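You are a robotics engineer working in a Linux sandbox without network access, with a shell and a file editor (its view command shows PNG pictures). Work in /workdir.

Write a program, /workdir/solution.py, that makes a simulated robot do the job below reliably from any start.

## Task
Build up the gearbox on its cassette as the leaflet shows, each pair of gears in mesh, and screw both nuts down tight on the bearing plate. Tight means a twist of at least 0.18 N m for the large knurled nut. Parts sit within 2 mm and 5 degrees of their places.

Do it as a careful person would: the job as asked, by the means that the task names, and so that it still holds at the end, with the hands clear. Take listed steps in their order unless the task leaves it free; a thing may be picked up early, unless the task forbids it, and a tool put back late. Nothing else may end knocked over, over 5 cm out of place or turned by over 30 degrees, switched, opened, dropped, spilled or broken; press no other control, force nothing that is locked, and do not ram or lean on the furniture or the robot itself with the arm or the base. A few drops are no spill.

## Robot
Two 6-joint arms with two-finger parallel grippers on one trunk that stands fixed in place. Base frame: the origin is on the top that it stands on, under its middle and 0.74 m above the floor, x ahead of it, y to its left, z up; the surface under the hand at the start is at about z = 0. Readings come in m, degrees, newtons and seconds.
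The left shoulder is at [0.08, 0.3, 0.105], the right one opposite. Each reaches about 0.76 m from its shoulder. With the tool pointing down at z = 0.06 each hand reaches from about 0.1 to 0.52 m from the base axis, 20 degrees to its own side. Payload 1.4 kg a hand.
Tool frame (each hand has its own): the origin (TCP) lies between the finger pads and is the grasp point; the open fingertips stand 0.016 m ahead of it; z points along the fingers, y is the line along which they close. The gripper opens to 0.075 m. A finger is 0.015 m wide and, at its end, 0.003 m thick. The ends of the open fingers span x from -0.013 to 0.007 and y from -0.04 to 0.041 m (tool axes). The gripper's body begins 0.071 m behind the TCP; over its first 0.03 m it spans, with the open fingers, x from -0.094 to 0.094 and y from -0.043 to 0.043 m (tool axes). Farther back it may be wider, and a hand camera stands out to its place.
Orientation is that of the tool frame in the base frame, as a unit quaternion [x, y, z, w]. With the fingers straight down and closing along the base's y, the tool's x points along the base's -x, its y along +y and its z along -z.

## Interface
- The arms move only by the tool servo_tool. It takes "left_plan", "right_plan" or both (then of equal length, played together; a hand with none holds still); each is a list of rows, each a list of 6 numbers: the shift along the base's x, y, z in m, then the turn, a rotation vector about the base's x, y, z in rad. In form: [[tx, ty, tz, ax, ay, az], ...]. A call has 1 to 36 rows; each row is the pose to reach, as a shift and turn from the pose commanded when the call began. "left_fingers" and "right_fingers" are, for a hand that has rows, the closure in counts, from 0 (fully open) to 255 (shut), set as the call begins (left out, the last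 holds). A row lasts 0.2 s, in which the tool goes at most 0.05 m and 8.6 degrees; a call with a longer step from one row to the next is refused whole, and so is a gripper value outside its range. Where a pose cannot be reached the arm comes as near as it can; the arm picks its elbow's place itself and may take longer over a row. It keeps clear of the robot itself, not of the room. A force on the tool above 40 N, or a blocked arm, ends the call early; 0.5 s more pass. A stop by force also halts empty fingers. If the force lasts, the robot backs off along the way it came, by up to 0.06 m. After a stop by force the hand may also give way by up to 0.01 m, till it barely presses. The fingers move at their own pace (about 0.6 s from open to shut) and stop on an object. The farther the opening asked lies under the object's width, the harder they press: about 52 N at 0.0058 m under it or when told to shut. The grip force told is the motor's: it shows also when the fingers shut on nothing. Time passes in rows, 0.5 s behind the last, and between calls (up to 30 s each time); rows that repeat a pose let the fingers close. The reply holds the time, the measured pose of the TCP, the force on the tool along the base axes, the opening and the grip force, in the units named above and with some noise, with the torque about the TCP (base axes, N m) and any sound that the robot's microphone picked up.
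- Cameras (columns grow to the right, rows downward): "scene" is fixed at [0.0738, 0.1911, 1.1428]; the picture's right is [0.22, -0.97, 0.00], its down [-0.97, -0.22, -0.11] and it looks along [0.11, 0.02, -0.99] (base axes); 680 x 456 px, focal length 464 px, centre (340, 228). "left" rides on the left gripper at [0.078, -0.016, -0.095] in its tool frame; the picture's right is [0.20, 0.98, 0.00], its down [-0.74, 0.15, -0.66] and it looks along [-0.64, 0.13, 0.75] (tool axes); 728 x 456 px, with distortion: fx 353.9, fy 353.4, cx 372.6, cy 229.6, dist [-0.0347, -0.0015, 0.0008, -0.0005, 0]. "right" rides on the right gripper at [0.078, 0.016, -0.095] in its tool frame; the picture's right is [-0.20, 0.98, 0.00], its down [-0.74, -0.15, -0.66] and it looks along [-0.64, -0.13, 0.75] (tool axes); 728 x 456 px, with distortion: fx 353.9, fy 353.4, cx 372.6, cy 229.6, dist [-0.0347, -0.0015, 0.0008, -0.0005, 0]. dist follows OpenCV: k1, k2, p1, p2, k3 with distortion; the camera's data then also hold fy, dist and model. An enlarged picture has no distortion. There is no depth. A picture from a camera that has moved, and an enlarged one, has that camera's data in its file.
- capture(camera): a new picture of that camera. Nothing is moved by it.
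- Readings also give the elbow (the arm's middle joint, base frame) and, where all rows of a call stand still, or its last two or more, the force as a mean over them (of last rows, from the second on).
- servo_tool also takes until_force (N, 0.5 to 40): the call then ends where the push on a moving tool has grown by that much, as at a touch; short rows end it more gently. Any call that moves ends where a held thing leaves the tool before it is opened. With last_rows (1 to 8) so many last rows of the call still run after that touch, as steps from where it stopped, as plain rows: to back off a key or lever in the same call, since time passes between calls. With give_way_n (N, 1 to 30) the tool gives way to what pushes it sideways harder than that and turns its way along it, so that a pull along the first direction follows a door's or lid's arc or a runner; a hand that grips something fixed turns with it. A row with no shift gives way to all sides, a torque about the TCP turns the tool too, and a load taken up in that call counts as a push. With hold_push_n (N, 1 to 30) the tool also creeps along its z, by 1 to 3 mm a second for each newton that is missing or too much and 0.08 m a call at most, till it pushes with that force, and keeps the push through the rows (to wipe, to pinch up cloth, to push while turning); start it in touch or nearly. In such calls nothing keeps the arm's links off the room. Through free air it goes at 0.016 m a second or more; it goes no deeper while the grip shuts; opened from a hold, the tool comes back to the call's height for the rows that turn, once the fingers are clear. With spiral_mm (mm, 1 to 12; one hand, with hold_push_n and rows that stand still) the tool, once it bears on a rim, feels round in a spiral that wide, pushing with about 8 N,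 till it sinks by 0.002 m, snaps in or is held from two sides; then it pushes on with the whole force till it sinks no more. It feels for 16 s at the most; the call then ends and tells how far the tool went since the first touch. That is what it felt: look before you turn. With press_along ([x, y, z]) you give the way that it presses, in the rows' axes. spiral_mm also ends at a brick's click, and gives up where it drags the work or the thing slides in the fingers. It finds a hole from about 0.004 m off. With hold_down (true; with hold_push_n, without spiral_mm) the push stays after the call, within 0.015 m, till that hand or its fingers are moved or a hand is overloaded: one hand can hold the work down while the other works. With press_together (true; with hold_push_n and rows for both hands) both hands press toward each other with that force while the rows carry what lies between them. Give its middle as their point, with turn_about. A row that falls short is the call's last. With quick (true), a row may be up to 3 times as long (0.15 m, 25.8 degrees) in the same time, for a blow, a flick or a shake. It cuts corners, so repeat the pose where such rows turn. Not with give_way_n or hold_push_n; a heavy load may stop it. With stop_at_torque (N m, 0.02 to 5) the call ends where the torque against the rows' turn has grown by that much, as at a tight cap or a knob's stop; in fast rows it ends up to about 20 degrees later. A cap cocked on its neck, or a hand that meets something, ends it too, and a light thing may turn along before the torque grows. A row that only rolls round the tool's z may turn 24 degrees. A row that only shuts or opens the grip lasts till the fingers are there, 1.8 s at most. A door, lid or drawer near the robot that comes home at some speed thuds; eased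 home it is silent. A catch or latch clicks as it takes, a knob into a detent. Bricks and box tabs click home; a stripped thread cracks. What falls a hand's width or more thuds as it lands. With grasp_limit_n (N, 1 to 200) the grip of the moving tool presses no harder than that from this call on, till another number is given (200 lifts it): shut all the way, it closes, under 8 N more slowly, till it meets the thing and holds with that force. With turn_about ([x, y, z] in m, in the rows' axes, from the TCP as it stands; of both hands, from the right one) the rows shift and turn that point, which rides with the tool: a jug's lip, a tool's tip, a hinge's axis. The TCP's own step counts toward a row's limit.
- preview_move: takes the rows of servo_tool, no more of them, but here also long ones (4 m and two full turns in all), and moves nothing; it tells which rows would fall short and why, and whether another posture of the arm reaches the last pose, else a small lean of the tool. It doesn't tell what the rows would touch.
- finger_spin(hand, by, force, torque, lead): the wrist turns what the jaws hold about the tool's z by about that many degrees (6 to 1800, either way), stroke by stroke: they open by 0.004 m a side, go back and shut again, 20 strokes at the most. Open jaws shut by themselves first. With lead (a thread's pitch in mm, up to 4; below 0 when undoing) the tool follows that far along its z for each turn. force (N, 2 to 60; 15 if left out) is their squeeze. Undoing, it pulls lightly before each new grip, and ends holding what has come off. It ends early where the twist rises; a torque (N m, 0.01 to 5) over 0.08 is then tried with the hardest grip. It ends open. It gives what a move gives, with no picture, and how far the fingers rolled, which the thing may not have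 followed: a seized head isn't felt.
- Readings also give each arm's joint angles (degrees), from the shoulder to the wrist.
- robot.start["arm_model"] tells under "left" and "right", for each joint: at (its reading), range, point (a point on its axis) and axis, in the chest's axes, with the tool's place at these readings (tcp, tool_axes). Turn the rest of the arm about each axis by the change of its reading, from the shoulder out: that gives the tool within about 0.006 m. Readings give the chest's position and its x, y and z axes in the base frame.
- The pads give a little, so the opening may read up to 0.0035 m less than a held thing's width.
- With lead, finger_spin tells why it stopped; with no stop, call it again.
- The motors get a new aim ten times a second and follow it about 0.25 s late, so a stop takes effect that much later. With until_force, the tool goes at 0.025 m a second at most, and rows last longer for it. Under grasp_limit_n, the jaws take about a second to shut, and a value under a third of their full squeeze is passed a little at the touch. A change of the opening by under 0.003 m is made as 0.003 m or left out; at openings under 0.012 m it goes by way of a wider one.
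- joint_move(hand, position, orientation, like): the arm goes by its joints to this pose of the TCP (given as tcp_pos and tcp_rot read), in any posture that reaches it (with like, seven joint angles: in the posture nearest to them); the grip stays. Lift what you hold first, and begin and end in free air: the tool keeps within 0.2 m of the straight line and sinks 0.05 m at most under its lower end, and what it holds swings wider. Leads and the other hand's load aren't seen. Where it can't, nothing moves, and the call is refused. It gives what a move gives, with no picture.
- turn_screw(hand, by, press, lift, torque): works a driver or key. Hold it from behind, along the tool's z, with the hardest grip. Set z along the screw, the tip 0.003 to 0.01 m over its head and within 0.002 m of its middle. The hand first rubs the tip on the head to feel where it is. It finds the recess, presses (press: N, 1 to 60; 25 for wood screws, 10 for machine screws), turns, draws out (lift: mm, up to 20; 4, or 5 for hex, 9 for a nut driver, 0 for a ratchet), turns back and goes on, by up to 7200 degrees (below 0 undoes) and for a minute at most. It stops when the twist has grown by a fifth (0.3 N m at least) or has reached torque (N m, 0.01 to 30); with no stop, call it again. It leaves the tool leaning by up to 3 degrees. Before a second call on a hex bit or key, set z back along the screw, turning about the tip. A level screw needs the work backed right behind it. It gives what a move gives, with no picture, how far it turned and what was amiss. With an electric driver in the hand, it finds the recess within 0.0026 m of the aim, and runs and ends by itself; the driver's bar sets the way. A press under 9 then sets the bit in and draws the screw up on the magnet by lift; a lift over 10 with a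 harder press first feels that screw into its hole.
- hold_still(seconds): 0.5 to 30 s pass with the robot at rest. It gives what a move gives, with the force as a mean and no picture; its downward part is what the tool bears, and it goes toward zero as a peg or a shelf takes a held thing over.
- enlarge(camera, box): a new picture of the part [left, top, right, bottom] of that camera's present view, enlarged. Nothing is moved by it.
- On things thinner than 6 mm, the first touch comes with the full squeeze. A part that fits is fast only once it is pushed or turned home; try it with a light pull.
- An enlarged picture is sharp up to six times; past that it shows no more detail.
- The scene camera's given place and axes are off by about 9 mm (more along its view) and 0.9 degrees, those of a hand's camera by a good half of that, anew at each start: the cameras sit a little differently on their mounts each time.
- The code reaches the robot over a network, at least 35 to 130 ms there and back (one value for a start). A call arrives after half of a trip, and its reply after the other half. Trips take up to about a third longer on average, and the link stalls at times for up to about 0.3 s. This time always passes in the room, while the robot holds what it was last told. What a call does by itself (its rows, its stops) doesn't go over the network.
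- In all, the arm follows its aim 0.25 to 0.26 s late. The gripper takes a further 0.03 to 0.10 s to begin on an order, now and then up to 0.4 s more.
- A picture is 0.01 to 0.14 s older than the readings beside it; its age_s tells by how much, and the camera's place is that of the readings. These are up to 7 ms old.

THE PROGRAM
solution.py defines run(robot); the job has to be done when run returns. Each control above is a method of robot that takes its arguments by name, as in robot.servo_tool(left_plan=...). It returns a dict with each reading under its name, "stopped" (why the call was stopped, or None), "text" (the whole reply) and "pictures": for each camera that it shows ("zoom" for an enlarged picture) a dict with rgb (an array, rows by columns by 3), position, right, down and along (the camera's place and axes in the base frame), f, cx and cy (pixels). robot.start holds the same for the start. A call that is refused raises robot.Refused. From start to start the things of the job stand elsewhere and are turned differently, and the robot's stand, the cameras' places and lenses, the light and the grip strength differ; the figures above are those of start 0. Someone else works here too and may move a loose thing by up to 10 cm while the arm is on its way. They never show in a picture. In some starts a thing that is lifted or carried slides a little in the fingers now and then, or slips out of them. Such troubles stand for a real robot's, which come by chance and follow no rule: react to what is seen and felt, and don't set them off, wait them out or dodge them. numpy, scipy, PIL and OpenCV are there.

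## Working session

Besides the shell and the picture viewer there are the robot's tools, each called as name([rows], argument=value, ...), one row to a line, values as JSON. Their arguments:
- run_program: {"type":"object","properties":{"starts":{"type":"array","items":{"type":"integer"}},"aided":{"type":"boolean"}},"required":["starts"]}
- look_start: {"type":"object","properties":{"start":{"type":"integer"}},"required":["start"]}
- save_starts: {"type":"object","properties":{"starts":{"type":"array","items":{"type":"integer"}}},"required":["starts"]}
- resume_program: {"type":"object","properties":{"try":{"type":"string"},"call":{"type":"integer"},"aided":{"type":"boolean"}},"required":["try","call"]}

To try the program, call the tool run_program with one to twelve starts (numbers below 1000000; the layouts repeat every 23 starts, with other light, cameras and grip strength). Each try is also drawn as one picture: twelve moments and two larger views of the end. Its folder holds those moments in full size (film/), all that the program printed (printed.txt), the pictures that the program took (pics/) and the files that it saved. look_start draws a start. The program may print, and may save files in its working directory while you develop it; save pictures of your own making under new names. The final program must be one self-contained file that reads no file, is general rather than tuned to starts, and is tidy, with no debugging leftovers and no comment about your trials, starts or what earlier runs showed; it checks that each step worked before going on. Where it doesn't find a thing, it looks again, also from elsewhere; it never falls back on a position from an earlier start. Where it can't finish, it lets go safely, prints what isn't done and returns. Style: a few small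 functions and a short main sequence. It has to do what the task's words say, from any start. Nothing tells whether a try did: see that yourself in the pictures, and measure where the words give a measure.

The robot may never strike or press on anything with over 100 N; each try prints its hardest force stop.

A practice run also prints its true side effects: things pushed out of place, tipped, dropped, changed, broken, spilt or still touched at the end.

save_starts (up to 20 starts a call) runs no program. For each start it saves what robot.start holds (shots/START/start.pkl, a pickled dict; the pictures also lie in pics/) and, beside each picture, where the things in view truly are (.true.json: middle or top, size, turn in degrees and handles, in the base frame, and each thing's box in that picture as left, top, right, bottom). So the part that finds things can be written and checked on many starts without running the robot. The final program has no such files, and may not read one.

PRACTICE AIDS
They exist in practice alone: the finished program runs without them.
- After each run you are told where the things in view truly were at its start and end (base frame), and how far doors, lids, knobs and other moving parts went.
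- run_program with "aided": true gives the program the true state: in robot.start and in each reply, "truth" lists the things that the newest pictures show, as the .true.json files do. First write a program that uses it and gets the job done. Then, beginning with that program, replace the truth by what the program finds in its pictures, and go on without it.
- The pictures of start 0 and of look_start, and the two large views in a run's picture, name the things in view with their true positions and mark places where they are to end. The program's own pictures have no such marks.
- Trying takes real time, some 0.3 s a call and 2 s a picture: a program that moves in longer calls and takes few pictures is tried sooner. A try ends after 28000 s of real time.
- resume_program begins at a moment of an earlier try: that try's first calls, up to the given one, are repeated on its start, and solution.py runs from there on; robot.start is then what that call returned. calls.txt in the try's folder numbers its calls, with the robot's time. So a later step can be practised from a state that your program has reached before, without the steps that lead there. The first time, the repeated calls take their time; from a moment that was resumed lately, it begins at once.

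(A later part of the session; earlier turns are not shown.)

```bash
cd /workdir && ls && wc -l src/*.py
```

```text
build.py
dev
kin0.py
layouts.pkl
lg.sh
mont.py
old
pics
runs
shots
solution.py
src
start0
sub.py
tools_layouts.py
view
  107 src/a_geom.py
  240 src/b_vision.py
   92 src/c_parts.py
  164 src/d_arm.py
  172 src/e_plan.py
  195 src/f_bench.py
  182 src/g_find.py
  360 src/h_work.py
   24 src/t_drop.py
   36 src/t_flip.py
   18 src/t_probe.py
   66 src/x_dev.py
 1656 total
```

```bash
cd /workdir && cat src/a_geom.py src/b_vision.py
```

```text
from itertools import takewhile

import cv2
import numpy as np
from numpy.linalg import inv, norm
from scipy.optimize import least_squares
from scipy.spatial.transform import Rotation

MM, DEG = 1e-3, np.pi / 180


# ---------------------------------------------------------------- poses

def rot(v):
    return cv2.Rodrigues(np.array(v, float))[0]


def rotvec(R):
    return Rotation.from_matrix(R).as_rotvec()


def pose(R=np.eye(3), p=(0, 0, 0)):
    T = np.eye(4)
    T[:3, :3], T[:3, 3] = R, p
    return T


def flat(x, y, z=0, yaw=0):
    return pose(rot([0, 0, yaw]), (x, y, z))


def apply(T, P):
    return P @ T[:3, :3].T + T[:3, 3]


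def delta(A, B):
    """Shift and turn that lead from pose B to pose A."""
    return np.r_[A[:3, 3] - B[:3, 3], rotvec(A[:3, :3] @ B[:3, :3].T)]


def nudge(T, d):
    return pose(rot(d[3:]) @ T[:3, :3], T[:3, 3] + d[:3])


def raised(T, h):
    return flat(0, 0, h) @ T


def yaw_of(T):
    return np.arctan2(T[1, 0], T[0, 0])


def tilt_of(T):
    return np.arccos(np.clip(T[2, 2], -1, 1))


def upright(T):
    return tilt_of(T) < 25 * DEG


def line(A, B, step=.02, turn=.1):
    d = delta(B, A)
    n = int(np.ceil(max(norm(d[:3]) / step, norm(d[3:]) / turn, 1)))
    return [nudge(A, d * i / n) for i in range(1, n + 1)]


# ---------------------------------------------------------------- kinematics
# Joints: base yaw, shoulder, elbow, wrist pitch, wrist tilt, roll.

UPPER, FORE, WRIST, CRANK = .264, .2522, .074, 13.75 * DEG
TCP = np.array([.044, 0, .1663])
LOW = np.array([-140, -88, 28, -88, -88, -118]) * DEG
HIGH = np.array([140, 118, 175, 88, 88, 118]) * DEG


def forward(side, q):
    elbow, pitch = q[1] + q[2] - CRANK, q[1] + q[2] + q[3]
    r = .02 + UPPER * np.sin(q[1]) + FORE * np.sin(elbow) + WRIST * np.sin(pitch)
    z = .105 + UPPER * np.cos(q[1]) + FORE * np.cos(elbow) + WRIST * np.cos(pitch)
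    R = rot([0, 0, q[0]]) @ rot([0, pitch, 0]) @ rot([q[4], 0, 0]) @ rot([0, 0, q[5]])
    return pose(R, R @ TCP + [.06 + r * np.cos(q[0]), .3 * side + r * np.sin(q[0]), z])


def inverse(side, T):
    """Joint angles for a tool pose; out of reach they break the elbow's limit."""
    w = T[:3, 3] - T[:3, :3] @ TCP - [.06, .3 * side, .105]
    yaw = np.arctan2(w[1], w[0])
    M = rot([0, 0, -yaw]) @ T[:3, :3]
    pitch = np.arctan2(M[0, 2], M[2, 2]) % (2 * np.pi)
    r, z = np.hypot(w[0], w[1]) - .02 - WRIST * np.sin(pitch), w[2] - WRIST * np.cos(pitch)
    bend = np.arccos(np.clip((r * r + z * z - UPPER ** 2 - FORE ** 2) / (2 * UPPER * FORE), -1, 1))
    shoulder = np.arctan2(r, z) - np.arctan2(FORE * np.sin(bend), UPPER + FORE * np.cos(bend))
    return np.array([yaw, shoulder, bend + CRANK, pitch - shoulder - bend - CRANK,
                     -np.arcsin(M[1, 2]), np.arctan2(M[1, 0], M[1, 1])])


def slack(q):
    """The angle that is left to the nearest joint limit."""
    return min((q - LOW).min(), (HIGH - q).min())


def weight_torques(q):
    """Rough torque of the arm's own weight on each joint, N m."""
    pitch = q[1] + q[2] + q[3]
    hand = .05 * np.cos(q[4]) * np.sin(pitch) + WRIST * np.sin(pitch)
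    fore = 13 * hand + 22 * FORE * np.sin(q[1] + q[2] - CRANK)
    return np.array([0, fore + 34 * UPPER * np.sin(q[1]), fore, 13 * hand, .65 * np.cos(pitch) * -np.sin(q[4]), 0])
from a_geom import *


# ---------------------------------------------------------------- shapes

def outline(x0, x1, y0, y1, z):
    return [(x0, y0, z), (x1, y0, z), (x1, y1, z), (x0, y1, z), (x0, y0, z)]


def circle(x, y, r, z, count):
    a = np.arange(count) * 2 * np.pi / count
    return np.c_[x + r * np.cos(a), y + r * np.sin(a), z + 0 * a]


class Shape:
    """A thing's solid, its visible edges and its colours, given in mm.

    rods: upright cylinders (x, y, r, z0, z1); cores: the same, without a sharp outline;
    boxes: (x0, x1, y0, y1, z0, z1); rings: level circles (x, y, r, z); paths: polylines;
    marks: circles, each with its colour; tilts: the angles at which it can lie when it has tumbled.
    """

    def __init__(self, rods=(), cores=(), boxes=(), rings=(), paths=(), step=1.2, marks=(), tilts=()):
        self.rods = np.reshape(rods, (-1, 5)) * MM
        self.round = np.reshape([*rods, *cores], (-1, 5)) * MM
        self.boxes = np.reshape(boxes, (-1, 6)) * MM
        self.marks = [(circle(*ring, 16) * MM, colour) for ring, colour in marks]
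        self.rests = [np.eye(4)] + [self.lying(tilt * DEG) for tilt in tilts]
        points, tangents = [np.zeros((0, 3))], [np.zeros((0, 3))]
        for ring in rings:
            points.append(circle(*ring, int(2 * np.pi * ring[2] / step) + 8))
            tangents.append(np.cross([0, 0, 1], circle(0, 0, 1, 0, len(points[-1]))))
        for path in paths:
            for p, d in zip(path, np.diff(path, axis=0)):
                t = np.linspace(.04, .96, int(norm(d) / step / 1.5) + 2)[:, None]
                points.append(p + t * d)
                tangents.append(0 * t + d / norm(d))
        self.points, self.tangents = np.vstack(points) * MM, np.vstack(tangents)

    def joined(self, other, shift):
        """This shape together with another one that is shifted."""
        both, (x, y, z) = Shape(), shift
        moves = dict(rods=[x, y, 0, z, z], round=[x, y, 0, z, z], boxes=[x, x, y, y, z, z], points=shift, tangents=0)
        for name, move in moves.items():
            setattr(both, name, np.vstack([getattr(self, name), getattr(other, name) + move]))
        return both

    def edges(self, eye):
        """Edge points and their directions, with the rods' outlines as seen from eye."""
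        points, tangents = [self.points], [self.tangents]
        for x, y, r, z0, z1 in self.rods:
            toward = np.arctan2(eye[1] - y, eye[0] - x)
            spread = np.arccos(min(1, r / np.hypot(eye[0] - x, eye[1] - y)))
            z = np.arange(z0 + MM, z1 - MM / 2, 2 * MM)
            for a in (toward - spread, toward + spread):
                points.append(np.c_[x + r * np.cos(a) + 0 * z, y + r * np.sin(a) + 0 * z, z])
                tangents.append(np.tile([0, 0, 1.], (len(z), 1)))
        return np.vstack(points), np.vstack(tangents)

    def hides(self, P, eye, grow=-.3 * MM):
        """Which of the points P the solid hides from eye."""
        d, hidden = eye - P + 1e-9, np.zeros(len(P), bool)
        for x, y, r, z0, z1 in self.round:
            o = P[:, :2] - [x, y]
            a, b = (d[:, :2] ** 2).sum(1), (o * d[:, :2]).sum(1)
            root = np.sqrt(np.maximum(b * b - a * ((o * o).sum(1) - (r + grow) ** 2), 0))
            t = np.sort([(z0 - grow - P[:, 2]) / d[:, 2], (z1 + grow - P[:, 2]) / d[:, 2]], 0)
            hidden |= np.maximum((-b - root) / a, t[0]).clip(0) < np.minimum((root - b) / a, t[1]).clip(None, 1)
        for box in self.boxes:
            t = np.sort([(box[::2] - grow - P) / d, (box[1::2] + grow - P) / d], 0)
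            hidden |= t[0].max(1).clip(0) < t[1].min(1).clip(None, 1)
        return hidden

    def distance(self, P):
        """Distance of each point from the solid, zero inside."""
        near = np.full(len(P), np.inf)
        for x, y, r, z0, z1 in self.round:
            side = np.hypot(P[:, 0] - x, P[:, 1] - y) - r
            near = np.minimum(near, np.hypot(side.clip(0), np.maximum(z0 - P[:, 2], P[:, 2] - z1).clip(0)))
        for box in self.boxes:
            near = np.minimum(near, norm(np.maximum(box[::2] - P, P - box[1::2]).clip(0), axis=1))
        return near

    def pieces(self):
        """Points spread over the surface of each cylinder and box."""
        for x, y, r, z0, z1 in self.round:
            yield np.vstack([circle(x, y, r, z, 12) for z in np.linspace(z0, z1, int((z1 - z0) / .02) + 2)])
        for box in self.boxes:
            axes = [np.linspace(lo, hi, int((hi - lo) / .015) + 2) for lo, hi in box.reshape(3, 2)]
            yield np.stack(np.meshgrid(*axes), -1).reshape(-1, 3)

    def hull(self):
        return np.vstack(list(self.pieces()))

    def middle(self):
        return (self.hull().min(0) + self.hull().max(0)) / 2

    def size(self):
        return np.ptp(self.hull(), axis=0)

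    def lying(self, tilt):
        """Its pose when it touches the table at the origin, tilted toward x."""
        R = rot([0, tilt, 0])
        return pose(R, [-R[0] @ self.middle(), 0, -(self.hull() @ R[2]).min()])


FINGER = np.array([(-18, 0, 0), (-6, 0, 16), (5, 0, 16), (5, 2.9, 16), (5.3, 7.6, -11.2), (5.2, 15.6, -30)])
FINGER_BACK = np.array([(-80, 0, -60), (5, 0, -60), (5, 28, -60), (-80, 10, -60)])
PALM = np.array([(x, y, z) for x in (-94, 6) for y in (-48, 48) for z in (-53, -90)])


def both_fingers(points, width):
    return [(points + [0, width / MM / 2, 0]) * [1, side, 1] for side in (1, -1)]


# ---------------------------------------------------------------- pictures

class Picture:
    """An undistorted picture, the camera's pose, and the things that stand in the view."""

    def __init__(self, data):
        self.rgb, self.f, self.centre = data['rgb'], data['f'], np.array([data['cx'], data['cy']])
        self.pose = pose(np.c_[data['right'], data['down'], data['along']], data['position'])
        self.soft = cv2.GaussianBlur(np.sqrt(self.rgb.astype(np.float32) + 10), (0, 0), 1)
        self.free = np.pad(np.ones(np.subtract(self.rgb.shape[:2], 8), np.uint8), 4)
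        self.screens, self.known_slopes = [], {}

    def pixels(self, P):
        X = apply(inv(self.pose), P)
        return self.f * X[..., :2] / X[..., 2:].clip(.005) + self.centre

    def on_plane(self, u, z):
        """The points at height z that the pixels u show."""
        rays = np.c_[(u - self.centre) / self.f, np.ones(len(u))] @ self.pose[:3, :3].T
        return self.pose[:3, 3] + rays * (z - self.pose[2, 3]) / rays[:, 2:].clip(None, -.01)

    def slopes(self, blur):
        if blur not in self.known_slopes:
            soft = cv2.GaussianBlur(self.soft, (0, 0), blur)
            self.known_slopes[blur] = [cv2.Sobel(soft, -1, *axis) / 8 for axis in ((1, 0), (0, 1))]
        return self.known_slopes[blur]

    def blank(self, P, rim=7):
        """Leave out the part of the picture that the convex hull of P covers."""
        P = P[apply(inv(self.pose), P)[:, 2] > .01]
        if len(P):
            hull = cv2.convexHull(self.pixels(P).astype(np.int32))
            cv2.fillConvexPoly(self.free, hull, 0)
            cv2.polylines(self.free, [hull], True, 0, rim)

    def sees(self, P):
        seen = sample(self.free, self.pixels(P)[None])[0] > 0
        for shape, W in self.screens:
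            seen &= ~shape.hides(apply(inv(W), P), (inv(W) @ self.pose)[:3, 3], .5 * MM)
        return seen

    def edges(self, shape, W, all_over=False):
        """A shape's visible edge points at pose W, their pixels and their normals there."""
        eye = (inv(W) @ self.pose)[:3, 3]
        P, D = shape.edges(eye)
        keep = ~shape.hides(P, eye) & (all_over or self.sees(apply(W, P)))
        P, D = apply(W, P[keep]), D[keep] @ W[:3, :3].T
        u = self.pixels(P)
        t = self.pixels(P + 1e-4 * D) - u
        return P, u, t[:, ::-1] * [-1, 1] / (norm(t, axis=1)[:, None] + 1e-12)

    def match(self, u, normal, blur):
        """For each pixel, the way along its normal to the likeliest edge, and how likely that is."""
        reach = int(2.5 * blur) + 3
        k = np.arange(-reach, reach + 1)
        U, along = u[:, None] + k[:, None] * normal[:, None], 1.5 * normal[:, None, ::-1] * [1, -1]
        colour = sum(sample(self.soft, U + i * along) for i in (-1, 0, 1)) / 3
        g = norm(colour[:, 2:] - colour[:, :-2], axis=2)
        a, b, c = g[:, :-2], g[:, 1:-1], g[:, 2:]
        way = k[2:-2] + ((a - c) / (2 * (a - 2 * b + c) - 1e-9)).clip(-.5, .5)
        weight = ((b >= a) & (b > c)) * b * b / (b * b + .25) * np.exp(-way ** 2 / (2 * blur ** 2))
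        best = np.arange(len(u)), weight.argmax(1)
        return way[best], weight[best]


def sample(image, u):
    if not u.size:
        return np.zeros(u.shape[:2] + image.shape[2:])
    u = u.astype(np.float32)
    return cv2.remap(image, u[..., 0], u[..., 1], cv2.INTER_LINEAR)


def fit(pictures, shape, guess, spread, blurs=(5, 3.5, 2.5, 1.7, 1.2, 1.2)):
    """Move a shape till its edges lie on those in the pictures.

    spread tells how far off guess may be (6 figures, or a covariance). Gives the pose,
    the information that the pictures hold on it, and the share of edges that were found.
    """
    prior = inv(spread if np.ndim(spread) == 2 else np.diag(np.square(spread)))
    W = guess
    for blur in np.repeat(blurs, 2):
        info, pull, weights = np.zeros((6, 6)), np.zeros(6), []
        for picture in pictures:
            P, u, normal = picture.edges(shape, W)
            if len(P) < 10:
                continue
            way, weight = picture.match(u, normal, blur)
            X = apply(inv(picture.pose), P)
            G = np.c_[normal, -(normal * X[:, :2]).sum(1) / X[:, 2]] * picture.f / X[:, 2:] @ picture.pose[:3, :3].T
            J = np.c_[G, np.cross(P - W[:3, 3], G)]
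            info += J.T * weight @ J / (10 * blur ** 2)
            pull += J.T * weight @ way / (10 * blur ** 2)
            weights += list(weight)
        W = nudge(W, np.linalg.solve(info + prior, pull - prior @ delta(W, guess)))
    return W, info, sum(weights) / (len(weights) + 10)


def line_up(pictures, shape, poses, moves, step):
    """How well the shape lines up with the pictures' edges at each of the poses, shifted by each of the moves."""
    scores = np.zeros((len(poses), len(moves)))
    for picture in pictures:
        for W, score in zip(poses, scores):
            P, _, normal = picture.edges(shape, W, all_over=True)
            if len(P) < 10:
                continue
            P, normal = P[::len(P) // 120 + 1], normal[::len(P) // 120 + 1]
            blur = max(1, .7 * step * picture.f / norm(W[:3, 3] - picture.pose[:3, 3]))
            U = picture.pixels(P + moves[:, None])
            gx, gy = (sample(image, U) for image in picture.slopes(round(blur)))
            across = norm(gx * normal[:, :1] + gy * normal[:, 1:], axis=2)
            along = norm(gx * normal[:, 1:] - gy * normal[:, :1], axis=2)
            score += (sample(picture.free, U) * (across - along) / (across + along + .4 / blur)).mean(1)
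    return scores


def slide(pictures, shape, poses, moves, step=.001):
    """The pose that lines up best, among the poses shifted by each of the moves."""
    best_pose, best_move = divmod(line_up(pictures, shape, poses, moves, step).argmax(), len(moves))
    return flat(*moves[best_move]) @ poses[best_pose]


def lattice(reach, step):
    """Shifts on a grid; reach gives its half size along x, y and z."""
    axes = [np.arange(-r, r + step / 2, step) for r in reach]
    return np.stack(np.meshgrid(*axes), -1).reshape(-1, 3)
```

```bash
cd /workdir && cat src/c_parts.py src/d_arm.py src/e_plan.py
```

```text
from b_vision import *


# ---------------------------------------------------------------- the things of the job (mm)
# The cassette's frame lies on the table between the seats, with x toward the green post.

SEAT = {'input': -23, 'output': 23}
POSTS, POST_TOP, STUD_TOP, PITCH = (-66, 74), 107, 126.5, 1.25
BASE_TOP, SEAT_FLOOR, BAR_TOP, SHAFT_FOOT, SHAFT_TOP = 9, 18, 23.5, 8.7, 118

# Colours as logarithms against the table's: red over green, blue over green, brightness.
COLOUR = dict(white=(-.15, .28, .3), yellow=(0, -.85, .35), red=(.85, .23, -.65), blue=(-.55, .9, -.25),
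              green=(-1, -.25, .1), orange=(.55, 0, -.35), brass=(0, -.4, 0), dark=(0, .1, -.9), wood=(0, -.05, -.1))


CASSETTE = Shape(
    rods=[rod for x in POSTS for rod in ((x, 0, 8.9, BAR_TOP, POST_TOP), (x, 0, 3.85, POST_TOP, 125))],
    boxes=[(-92, 100, -50, 50, 2.4, BASE_TOP), (-79, 87, -26, 26, BASE_TOP, BAR_TOP)],
    rings=[(x, 0, r, z) for x in POSTS for r, z in ((8.9, BAR_TOP), (8.9, POST_TOP), (2.9, STUD_TOP))]
    + [(x, 0, 17.2, BAR_TOP) for x in SEAT.values()] + [(x, y, 7.2, 9.5) for x in (-80, 88) for y in (-39, 39)],
    paths=[outline(-92, 100, -50, 50, 2.4), outline(-80.3, 88.3, -27.2, 27.2, BASE_TOP),
           outline(-79, 87, -26, 26, BAR_TOP)],
    step=1.6)
BEARING = Shape(
    rods=[(0, 0, 16, 0, 9.6)], rings=[(0, 0, 15.9, 9.5)] + [(0, 0, r, z) for r in (13.27, 8.5, 5.9) for z in (0, 10)],
    step=.7, marks=[((0, 0, 11, z), 'orange') for z in (0, 10)], tilts=[90])
INPUT_SHAFT = Shape(
    rods=[(0, 0, 5.9, 1.5, 19), (0, 0, 11.1, 31, 40.5), (0, 0, 7.4, 40.5, 96.3), (0, 0, 5.9, 96.3, 107.5)],
    cores=[(0, 0, 15, 19, 29)],
    rings=[(0, 0, r, z) for r, z in ((5.9, 1.5), (11.1, 35), (11.1, 40.5), (7.4, 40.5), (7.4, 96.3), (5.9, 97.8), (4.4, 109))],
    marks=[((0, 0, 7.4, 70), 'dark'), ((0, 0, 11.1, 38), 'white')], tilts=[96.7])
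OUTPUT_SHAFT = Shape(
    rods=[(0, 0, 10.7, 19, 22), (0, 0, 8.4, 22, 96.4), (0, 0, 5.9, 96.4, 107.5)], cores=[(0, 0, 5.9, 0, 19)],
    rings=[(0, 0, r, z) for r, z in ((10.7, 19), (10.7, 22), (8.4, 22), (8.4, 96.4), (5.9, 97.8), (4.4, 109))],
    marks=[((0, 0, 8.4, 70), 'wood')], tilts=[91.8])
PLATE = Shape(
    boxes=[(-80, 88, -20, 20, 0, 12)],
    rings=[(x, 0, r, 12) for x in SEAT.values() for r in (6.1, 9.4)] + [(x, 0, 4.3, 12) for x in POSTS],
    paths=[outline(-80, 88, -20, 20, 12)] + [[(x, -20, 12), (x, 20, 12)] for x in (44, 56)],
    marks=[((50, 0, 4, 12), 'green')])
NUT = Shape(
    rods=[(0, 0, 11.7, 2, 15)], cores=[(0, 0, 13, 0, 2)],
    rings=[(0, 0, 11.7, 15), (0, 0, 4.5, 15), (0, 0, 13, 0), (0, 0, 4.5, 0)],
    step=.7, marks=[((0, 0, 8, z), 'brass') for z in (0, 15)], tilts=[96, 180])
BLOCK = Shape(boxes=[(-52, 52, -22, 22, 0, 24)], paths=[outline(-52, 52, -22, 22, z) for z in (0, 24)],
              marks=[((0, 0, 10, 24), 'wood')])
LEAFLET = Shape(boxes=[(-220, 220, 0, 10, 0, 330)], step=4,
                paths=[[(-210, 0, 250), (-210, 0, 0), (210, 0, 0), (210, 0, 250)]])
LEANING = pose(rot([-.62, 0, 0]))  # as a leaflet stands
STAND = Shape(cores=[(0, 0, 50, 0, 1200)] + [(60, y, *size) for y in (-300, 300) for size in ((40, 0, 60), (70, 60, 140))],
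              boxes=[(20, 96, y - 102, y + 102, 0, 20) for y in (-300, 300)])
TABLE = Shape(boxes=[(-2000, 2000, -2000, 2000, -500, 0)])


def gear_shape(teeth, hub, bore, colour):
    return Shape(rods=[(0, 0, hub, 9, 18.6)], cores=[(0, 0, teeth + 2, 0, 9)], step=.7,
                 rings=[(0, 0, teeth - 2.5, 9), (0, 0, hub, 18.5), (0, 0, bore, 19), (0, 0, teeth - 2.5, 0), (0, 0, bore, 0)],
                 marks=[((0, 0, hub - 2.5, 19), colour)], tilts=[90, 180])


class Part:
    """A part: its shape, how wide and how low the fingers take it, and its place on the cassette."""

    def __init__(self, name, shape, width, tip, x, z, entry):
        self.name, self.shape, self.width, self.tip = name, shape, width * MM, tip * MM
        self.grips = [(self.width, self.tip), (shape.size()[0], .002)]  # as given, and across its whole width
        self.place = flat(x * MM, 0, z * MM)
        self.short = max(0, BAR_TOP + .5 - z - tip) * MM  # the fingertips stop it this far above its place
        self.entry = (entry - z) * MM - self.short  # and this far above that it first meets the assembly
        self.pose = None

    def choose_grip(self):
        """A gear is taken by its hub, but by its teeth when it has tumbled."""
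        self.width, self.tip = self.grips['gear' in self.name and not upright(self.pose)]

    def opening(self):
        """Narrow for a gear, so that its disc stops fingers that come too low."""
        return self.width + (.01 if 'gear' in self.name else .018)


def parts_in_order():
    parts = [Part('bearing', BEARING, 32, 4.5, x, SEAT_FLOOR, BAR_TOP) for x in SEAT.values()]
    parts += [Part('input shaft', INPUT_SHAFT, 15, 76, SEAT['input'], SHAFT_FOOT, 28),
              Part('output shaft', OUTPUT_SHAFT, 17, 76, SEAT['output'], SHAFT_FOOT, 28)]
    for colour, pinion, z in (('white', 13, 30.5), ('yellow', 17, 49.5), ('red', 21, 68.5), ('blue', 24, 87.5)):
        parts.append(Part(colour + ' output gear', gear_shape(46 - pinion, 14.2, 8.95, colour), 28.4, 11,
                          SEAT['output'], z, SHAFT_TOP))
        if colour != 'white':
            parts.append(Part(colour + ' input gear', gear_shape(pinion, 12.65, 7.95, colour), 25.3, 11,
                              SEAT['input'], z, SHAFT_TOP))
    parts.append(Part('plate', PLATE, 40, 2.5, 0, POST_TOP, STUD_TOP))
    return parts + [Part('nut', NUT, 23.4, 4, x, POST_TOP + 12, STUD_TOP) for x in POSTS]
from c_parts import *


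# ---------------------------------------------------------------- the arm

FINGER_BALLS = [(3.5, 14.5, 1.5), (-4.5, 14.5, 1.5), (3, 7, 2.2), (-11, 7, 2), (2, -2, 3), (-18, -2, 2.5), (1, -11, 4),
                (-12, -11, 4), (-26, -11, 3), (-1, -20, 6), (-17, -20, 5), (-34, -20, 3), (-3, -30, 8), (-22, -30, 7),
                (-43, -30, 4), (-5, -40, 10), (-28, -40, 9), (-54, -40, 5), (-6, -55, 13), (-30, -55, 13),
                (-55, -57, 12), (-80, -59, 11)]
HAND_BALLS = ([(x, y, -68, 10) for x in np.linspace(-84, -4, 7) for y in np.linspace(-33, 33, 6)]
              + [(-44, 0, z, 36) for z in (-105, -135, -165)] + [(x, 0, -105, 16) for x in (10, 40)])
TIPS, HAND = 8, 2 * len(FINGER_BALLS)  # where the fingertips and the fingers end in Arm.balls
DRAG = np.array([.16, .42, .24, .24, .26, .24]) * DEG  # how far friction holds each joint behind its command


class Setback(Exception):
    """A step did not work; it may be tried again."""


class Arm:
    """One arm. Poses are true poses of the fingers, by the arm's calibration."""

    SPREAD = np.r_[[.04] * 6, [.008] * 6, .002, .002, .002, .006, .006, .006, .008, .008, .004, .015, .015, .01]

    def __init__(self, robot, name):
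        self.robot, self.name, self.side = robot, name, 1 if name == 'left' else -1
        self.errors = np.zeros(24)  # joint offsets, joint sag, the hand's pose, the stand's pose
        self.sightings = []  # of the cassette: posture, its pose in the camera's frame, weights
        self.load = None  # the held part and its pose in the tool frame
        self.mishaps = []  # postures at which the present step has failed
        self.verdicts = {}  # what the robot has said about postures near its body
        self.read(robot.start)
        self.aim, self.goal, self.lead, self.trim = self.reading, self.q, np.zeros(6), np.zeros(6)
        self.given_mount = self.mount = inv(self.reading) @ Picture(robot.start['pictures'][name]).pose

    def read(self, reply):
        turn = Rotation.from_quat(reply[self.name + '_tcp_rot']).as_matrix()
        self.reading = pose(turn, reply[self.name + '_tcp_pos'])
        self.q = inverse(self.side, self.reading)
        self.width, self.force = reply[self.name + '_grip_width'], np.array(reply[self.name + '_ft_force'])
        self.reply = reply
        return reply

    def tool(self, q=None, errors=None):
        q, e = self.q if q is None else q, self.errors if errors is None else errors
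        bent = q + e[:6] + e[6:12] * weight_torques(q)
        return nudge(np.eye(4), e[18:]) @ forward(self.side, bent) @ nudge(np.eye(4), e[12:18])

    def joints(self, T):
        e = self.errors
        bent = inverse(self.side, inv(nudge(np.eye(4), e[18:])) @ T @ inv(nudge(np.eye(4), e[12:18])))
        q = bent - e[:6]
        for _ in range(2):
            q = bent - e[:6] - e[6:12] * weight_torques(q)
        return q

    def ill_luck(self, q):
        """What it costs to try a posture again that is like those that have failed."""
        return 2 * sum(norm(q - mishap) < 25 * DEG for mishap in self.mishaps)

    def allowed(self, q):
        """Whether the robot lets the hand go to this posture, and a little lower, without meeting its own body."""
        balls, key = self.balls(q, .04), tuple(q.round(3))
        if key not in self.verdicts and (STAND.distance(balls[:, :3]) - balls[:, 3]).min() < .05:
            rows = [delta(raised(forward(self.side, q), -.004), self.aim).tolist()]
            self.verdicts[key] = 'no clear posture' not in self.robot.preview_move(**{self.name + '_plan': rows})['text']
        return self.verdicts.get(key, True)

    def play(self, postures, opening=None, **options):
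        """Run through joint postures, each joint led by its friction; gives the reason for a stop, or None."""
        if opening is not None:
            options[self.name + '_fingers'] = int(np.clip(255 * (1 - opening / .075), 0, 255))
        poses = [self.aim]
        for q in postures:
            moving = abs(q - self.goal) > .06 * DEG
            self.lead = np.where(moving, np.sign(q - self.goal) * DRAG, self.lead)
            self.goal = np.where(moving, q, self.goal)
            poses += line(poses[-1], forward(self.side, q + self.lead + self.trim), .045, .14)
        del poses[0]
        while poses:
            rows = list(takewhile(lambda row: norm(row[3:]) < 3, [delta(T, self.aim).tolist() for T in poses[:36]]))
            try:
                reply = self.read(self.robot.servo_tool(**{self.name + '_plan': rows}, **options))
            except self.robot.Refused:
                self.relax()
                raise
            self.aim, poses = poses[len(rows) - 1], poses[len(rows):]
            trace(self, options)  # DEV
            if 'out of reach' in reply['text']:
                self.relax()
                raise Setback('the %s arm could not reach' % self.name)
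            if reply['stopped']:
                self.relax()
                return reply['stopped']

    def relax(self):
        """Command the pose that the hand has got to."""
        self.aim, self.goal, self.lead, self.trim = self.reading, self.q, np.zeros(6), np.zeros(6)
        self.read(self.robot.joint_move(hand=self.name, position=self.aim[:3, 3].tolist(),
                                        orientation=Rotation.from_matrix(self.aim[:3, :3]).as_quat().tolist(),
                                        like=list(self.reply[self.name + '_joint angles'])))
        trace(self, 'relax')  # DEV

    def follow(self, poses, opening=None, **options):
        return self.play([self.joints(T) for T in poses], opening, **options)

    def go(self, T, step=.012, **options):
        return self.follow(line(self.tool(self.goal), T, step), **options)

    def wait(self, rows=2, opening=None):
        return self.play([self.goal] * rows, opening)

    def settle(self, T, heights=(.008, .004)):
        """Come down to T in small steps, trimming the command by what each step misses."""
        for h in (*heights, 0, 0, 0):
            X = raised(T, h)
            if self.follow(line(self.tool(self.goal), X, .006) + [X]):
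                raise Setback('the %s hand met something' % self.name)
            miss = delta(self.tool(), X)
            log('   miss', mmdeg(miss))  # DEV
            if h == 0 and norm(miss[:2]) < .0009 and abs(miss[2]) < .0012:
                break
            self.trim = (self.trim + .8 * (self.goal - self.q)).clip(-DEG, DEG)
            self.lead = self.lead * (self.lead * (self.goal - self.q) > 0)
        self.lead = np.zeros(6)

    def look(self, at=None, size=0, screens=()):
        """A picture from the hand's camera: all of its view, or a field of that size round a point."""
        box, T = [0, 0, 728, 456], self.tool()
        if at is not None:
            X = apply(inv(T @ self.mount), at)
            half = np.clip(177 * size / X[2], 38, 228) * np.array([1.596, 1])
            middle = np.clip(354 * X[:2] / X[2] + [372.6, 229.6], half, [728, 456] - half)
            box = [int(v) for v in (*(middle - half), *(middle + half))]
        picture = Picture(self.robot.enlarge(camera=self.name, box=box)['pictures']['zoom'])
        picture.pose, picture.screens = T @ self.mount, list(screens)
        for finger in both_fingers(np.vstack([FINGER, FINGER_BACK]), self.width):
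            for piece in (finger[:5], finger[[0, 4, 5, 6, 7, 8, 9]], PALM):
                picture.blank(apply(T, piece * MM))
        keep(self, picture, at, size)  # DEV
        return picture

    def find_mount(self):
        """Measure how the camera sits on the hand, from the outline of the fingers."""
        picture = Picture(self.robot.enlarge(camera=self.name, box=[0, 0, 728, 456])['pictures']['zoom'])
        keep(self, picture, None, 0)  # DEV
        picture.pose, fingers = self.given_mount, Shape(paths=both_fingers(FINGER, self.width), step=.4)
        moves = lattice((.016, .016, .008), .001) * [1, 1, 2] @ picture.pose[:3, :3].T
        W = slide([picture], fingers, [np.eye(4)], moves)
        W, _, score = fit([picture], fingers, W, [.01] * 3 + [.008] * 3, (3, 2, 1.5, 1, 1))
        log('mount', self.name, round(score, 2), mmdeg(delta(W, np.eye(4)))); show('mount', picture, (fingers, W))  # DEV
        self.mount = inv(W) @ self.given_mount if score > .5 else self.given_mount

    def balls(self, q, opening):
        """Fingertips, fingers, hand and arm as balls (x, y, z, r), in that order."""
        T = self.tool(q)
        wrist = T @ pose(rot([0, 0, -q[5]]) @ rot([-q[4], 0, 0]), -TCP)
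        fingers = [(x, side * (opening / MM / 2 + r), z, r) for x, z, r in FINGER_BALLS for side in (1, -1)]
        hand = np.array(fingers + HAND_BALLS + [(78, -16 * self.side, -103, 24)]) * MM
        motor = np.array([(-40, 0, 0, 40), (-72, 0, 0, 42), (0, 0, -74, 45)]) * MM
        elbow = apply(flat(.06, .3 * self.side, .105, q[0]), UPPER * np.array([np.sin(q[1]), 0, np.cos(q[1])]))
        links = np.linspace(apply(wrist, motor[2, :3]), elbow, 5)[1:]
        return np.c_[np.vstack([apply(T, hand[:, :3]), apply(wrist, motor[:, :3]), links]),
                     np.r_[hand[:, 3], motor[:, 3], [.05] * 4]]
from d_arm import *


# ---------------------------------------------------------------- planning

LEANS = np.array([0, 10, -10, 20, -20, 30, -30, 40, -40, 50]) * DEG
RAISING_LEANS = np.array([-65, -70, -60, -75, -55]) * DEG  # to stand up a shaft that lies on its side
ASIDE = np.array([0, -4, 4, -8, 8, -15, 15, -22, 22, -30, 30]) * DEG  # from the mean tilt of a tumbled part
REGRIP_BY, RELEASE_BY, MESH_TWIST = .014, .006, 11 * DEG
PARK = np.array([0, -36, 80, 40, 0, 0]) * DEG
DICE = np.random.default_rng(0)


def cheapest(options):
    return min(options, key=lambda option: option[0])


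def gaps(balls, things):
    """Each ball's distance from the nearest of the things."""
    P = balls[..., :3].reshape(-1, 3)
    near = np.min([shape.distance(apply(inv(W), P)) for shape, W in things], axis=0)
    return near.reshape(balls.shape[:-1]) - balls[..., 3]


def folded(arm, q):
    """Whether the wrist comes too near the base's axis, or the hand's camera too near the upper arm."""
    T = inv(flat(.06, .3 * arm.side, .105, q[0])) @ forward(arm.side, q)
    camera = (inv(pose(rot([0, q[1], 0]), (.02, 0, 0))) @ T @ arm.given_mount)[:3, 3]
    return apply(T, -TCP)[0] < .04 or norm(camera - [0, 0, np.clip(camera[2], 0, UPPER)]) < .07


def spun(W, yaw):
    return W @ flat(0, 0, 0, yaw)


def grasp(part, lean, yaw=0):
    """The tool's pose in the part's frame, with the fingertips at the part's grip height."""
    R = rot([0, 0, yaw]) @ rot([0, np.pi - lean, 0])
    pad = np.array([-.5, 0, 12]) * MM
    under = .004 * np.cos(lean) + .0055 * abs(np.sin(lean))
    return pose(R, [part.shape.middle()[0], 0, part.tip + under] - R @ pad)


def free_yaws(shape, W):
    """The turns about its own axis under which a part at W is as good to grasp."""
    return [0] if len(shape.boxes) else [0, np.pi] if abs(W[2, 2]) < .9 else np.arange(0, 360, 8) * DEG


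class Stop:
    """Where the hand comes straight down to, with a part or for it, and the room that it needs there."""

    def __init__(self, part, W, taking=False, placed=False):
        clear = part.shape.size()[2] * W[2, 2] - part.tip + .012
        self.pose, self.opening, self.placed = W, part.opening() if taking else part.width + RELEASE_BY, placed
        self.lift = max(.035, clear, (part.entry + .012) * placed)
        self.swing = [-MESH_TWIST, MESH_TWIST] if placed and 'gear' in part.name else []
        self.yaws, self.leans = free_yaws(part.shape, W), LEANS


def best_yaw(arm, part, stop, G, things):
    """The cheapest turn of a part at a stop under which the arm can reach the grasp G: (cost, yaw)."""
    ranked, best = [], (np.inf, None)
    for yaw in stop.yaws:
        postures = [arm.joints(raised(spun(stop.pose, yaw) @ G, h)) for h in (0, stop.lift)]
        room = min(map(slack, postures))
        if room > 2.5 * DEG and not any(folded(arm, q) for q in postures):
            cost = .3 * abs(postures[0][5]) + max(0, 1 - room / (12 * DEG)) + arm.ill_luck(postures[1])
            ranked.append((cost, yaw, postures))
    for cost, yaw, postures in sorted(ranked, key=lambda entry: entry[0]):
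        if cost > best[0]:
            break
        swung = [arm.joints(spun(stop.pose, yaw + turn) @ G) for turn in stop.swing]
        sweep = np.linspace(*(arm.balls(q, stop.opening) for q in postures), int(stop.lift / .012) + 2)
        free = gaps(np.array([*sweep, *(arm.balls(q, part.width) for q in swung)]), things)
        own = gaps(sweep[0, HAND:], [(part.shape, stop.pose)]).min()
        tips, gap = free[:, :TIPS].min(), min(free[:, TIPS:].min(), own)
        if min(tips, gap) > -.003 and all(slack(q) > DEG for q in swung):
            cost += 3 * max(0, 1 - gap / .012) ** 2 + max(0, 1 - tips / .005) + 10 * (tips < -.001 or gap < .002)
            if cost < best[0] and arm.allowed(postures[0]):
                best = cost, yaw
    return best


def plan_carry(arm, part, start, end, things):
    """How the arm best takes a part from one stop to another: (cost, grasp, the part's yaw at the start)."""
    best, leans = (np.inf, None, None), [(lean, (lean / (25 * DEG)) ** 2) for lean in end.leans]
    if not (upright(start.pose) and upright(end.pose)):
        halfway = np.outer((tilt_of(start.pose) + tilt_of(end.pose)) / 2 + ASIDE, [1, -1]).ravel()
        leans = [(lean, rank / 10) for rank, lean in enumerate(RAISING_LEANS if end.placed else halfway)]
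    for lean, cost in leans:
        for G in [grasp(part, lean, yaw) for yaw in (0, np.pi)[:1 + len(part.shape.boxes)]]:
            put = cost + best_yaw(arm, part, end, G, things)[0] if cost < best[0] else np.inf
            if put < best[0]:
                take, yaw = best_yaw(arm, part, start, G, things)
                best = cheapest([best, (put + take, G, yaw)])
    return best


def plan_stroke(arm, nut, stop, things):
    """Restrict a nut's stop to the grasp that allows the widest clockwise stroke."""
    options = []
    for lean in LEANS:
        tools = [stop.pose @ grasp(nut, lean, yaw) for yaw in np.arange(60) * 6 * DEG]
        postures = [arm.joints(T) for T in tools]
        good = [slack(q) > 4 * DEG and not folded(arm, q) and gaps(arm.balls(q, .04), things)[TIPS:].min() > .003
                for q in postures]
        for first in range(60):
            steps = next((n for n in range(26) if not good[first - n]), 26) - 1
            if steps > 5 and slack(arm.joints(raised(tools[first], stop.lift))) > 5 * DEG:
                rolls = postures[first][5] + postures[first - steps][5]
                cost = 25 / steps + (lean / (40 * DEG)) ** 2 + .02 * abs(rolls) + arm.ill_luck(postures[first])
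                options.append((cost, lean, first, steps))
    if not options:
        raise Setback('the nut cannot be turned from here')
    _, lean, first, steps = cheapest(options)
    stop.leans, stop.yaws, stop.swing = [lean], [first * 6 * DEG], [-steps * 6 * DEG]


def joint_line(side, a, b):
    """Postures from a to b, near enough to each other for half a row each."""
    probe = [forward(side, q) for q in np.linspace(a, b, 9)]
    steps = np.array([delta(B, A) for A, B in zip(probe, probe[1:])])
    rows = 8 * max(norm(steps[:, :3], axis=1).max() / .016, norm(steps[:, 3:], axis=1).max() / .058)
    return list(np.linspace(a, b, int(rows) + 2)[1:])


def detour(arm, goal, boldness):
    """Random postures to pass on the way to the goal posture; with a boldness near 1 they lie far off the direct way."""
    ups = [arm.joints(raised(arm.tool(q), min(1, 12 * boldness) * DICE.uniform(0, .14))) for q in (arm.goal, goal)]
    swerves = DICE.uniform([-.3, -.9, -.6, -.6, -.3, -.4], [.3, 0, .4, .3, .3, .4], (2, 6))
    a, b = ups + min(1, 5 * boldness) * DICE.random((2, 1)) * swerves
    return [a, *(np.r_[q[0], PARK[1:5], q[5]] for q in (a, b) if boldness > .67), b]


def route(arm, goal, opening, things):
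    """Postures that lead to the goal posture, clear of the things and slower near them; a load goes low and level."""
    hull = apply(arm.load[1], arm.load[0].shape.hull()) if arm.load else np.zeros((0, 3))

    def survey(postures):
        balls = np.array([np.vstack([arm.balls(q, opening), np.c_[apply(arm.tool(q), hull), hull[:, 0] * 0 + MM]])
                          for q in postures])
        return balls[..., :3], gaps(balls, things)

    def clear(postures, margin):
        spots, free = survey(postures)
        for end, gap in ends:
            margin = np.minimum(margin, np.minimum(gap - .3 * abs(gap), .01) + .15 * norm(spots - end, axis=2))
        return (free >= margin).all() and not any(folded(arm, q) for q in postures[1:])

    def through(vias):
        stops = [arm.goal, *np.clip(vias, LOW + 2 * DEG, HIGH - 2 * DEG), goal]
        return [q for a, b in zip(stops, stops[1:]) for q in joint_line(arm.side, a, b)]

    def risk(postures):
        return sum(abs(W[2, 3] - .04) + .05 * tilt_of(W) + .03 for W in (arm.tool(q) @ arm.load[1] for q in postures))

    ends = list(zip(*survey([arm.goal, goal])))
    for boldness in np.linspace(0, 1, 300):
        vias, margin = detour(arm, goal, boldness), .03 - .02 * boldness
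        path = through(vias)
        if clear(path[::5], margin) and clear(path, margin):
            break
    else:
        raise Setback('no free way for the %s arm' % arm.name)
    for _ in range(150 if arm.load else 0):
        shifts = DICE.normal([0, 0, -.01, 0, 0, 0], [.03, .03, .02, .06, .06, .15], (len(vias), 6)) * DICE.random((len(vias), 1))
        moved = [arm.joints(nudge(arm.tool(q), shift)) for q, shift in zip(vias, shifts)]
        other = through(moved)
        if risk(other) < risk(path) and all(clear(other[::stride], min(margin, .02)) for stride in (5, 1)):
            vias, path = moved, other
    log('route', round(boldness * 300), len(path))  # DEV
    return [q for i, (q, gap) in enumerate(zip(path, survey(path)[1])) if i % 2 or gap.min() < .03]
```

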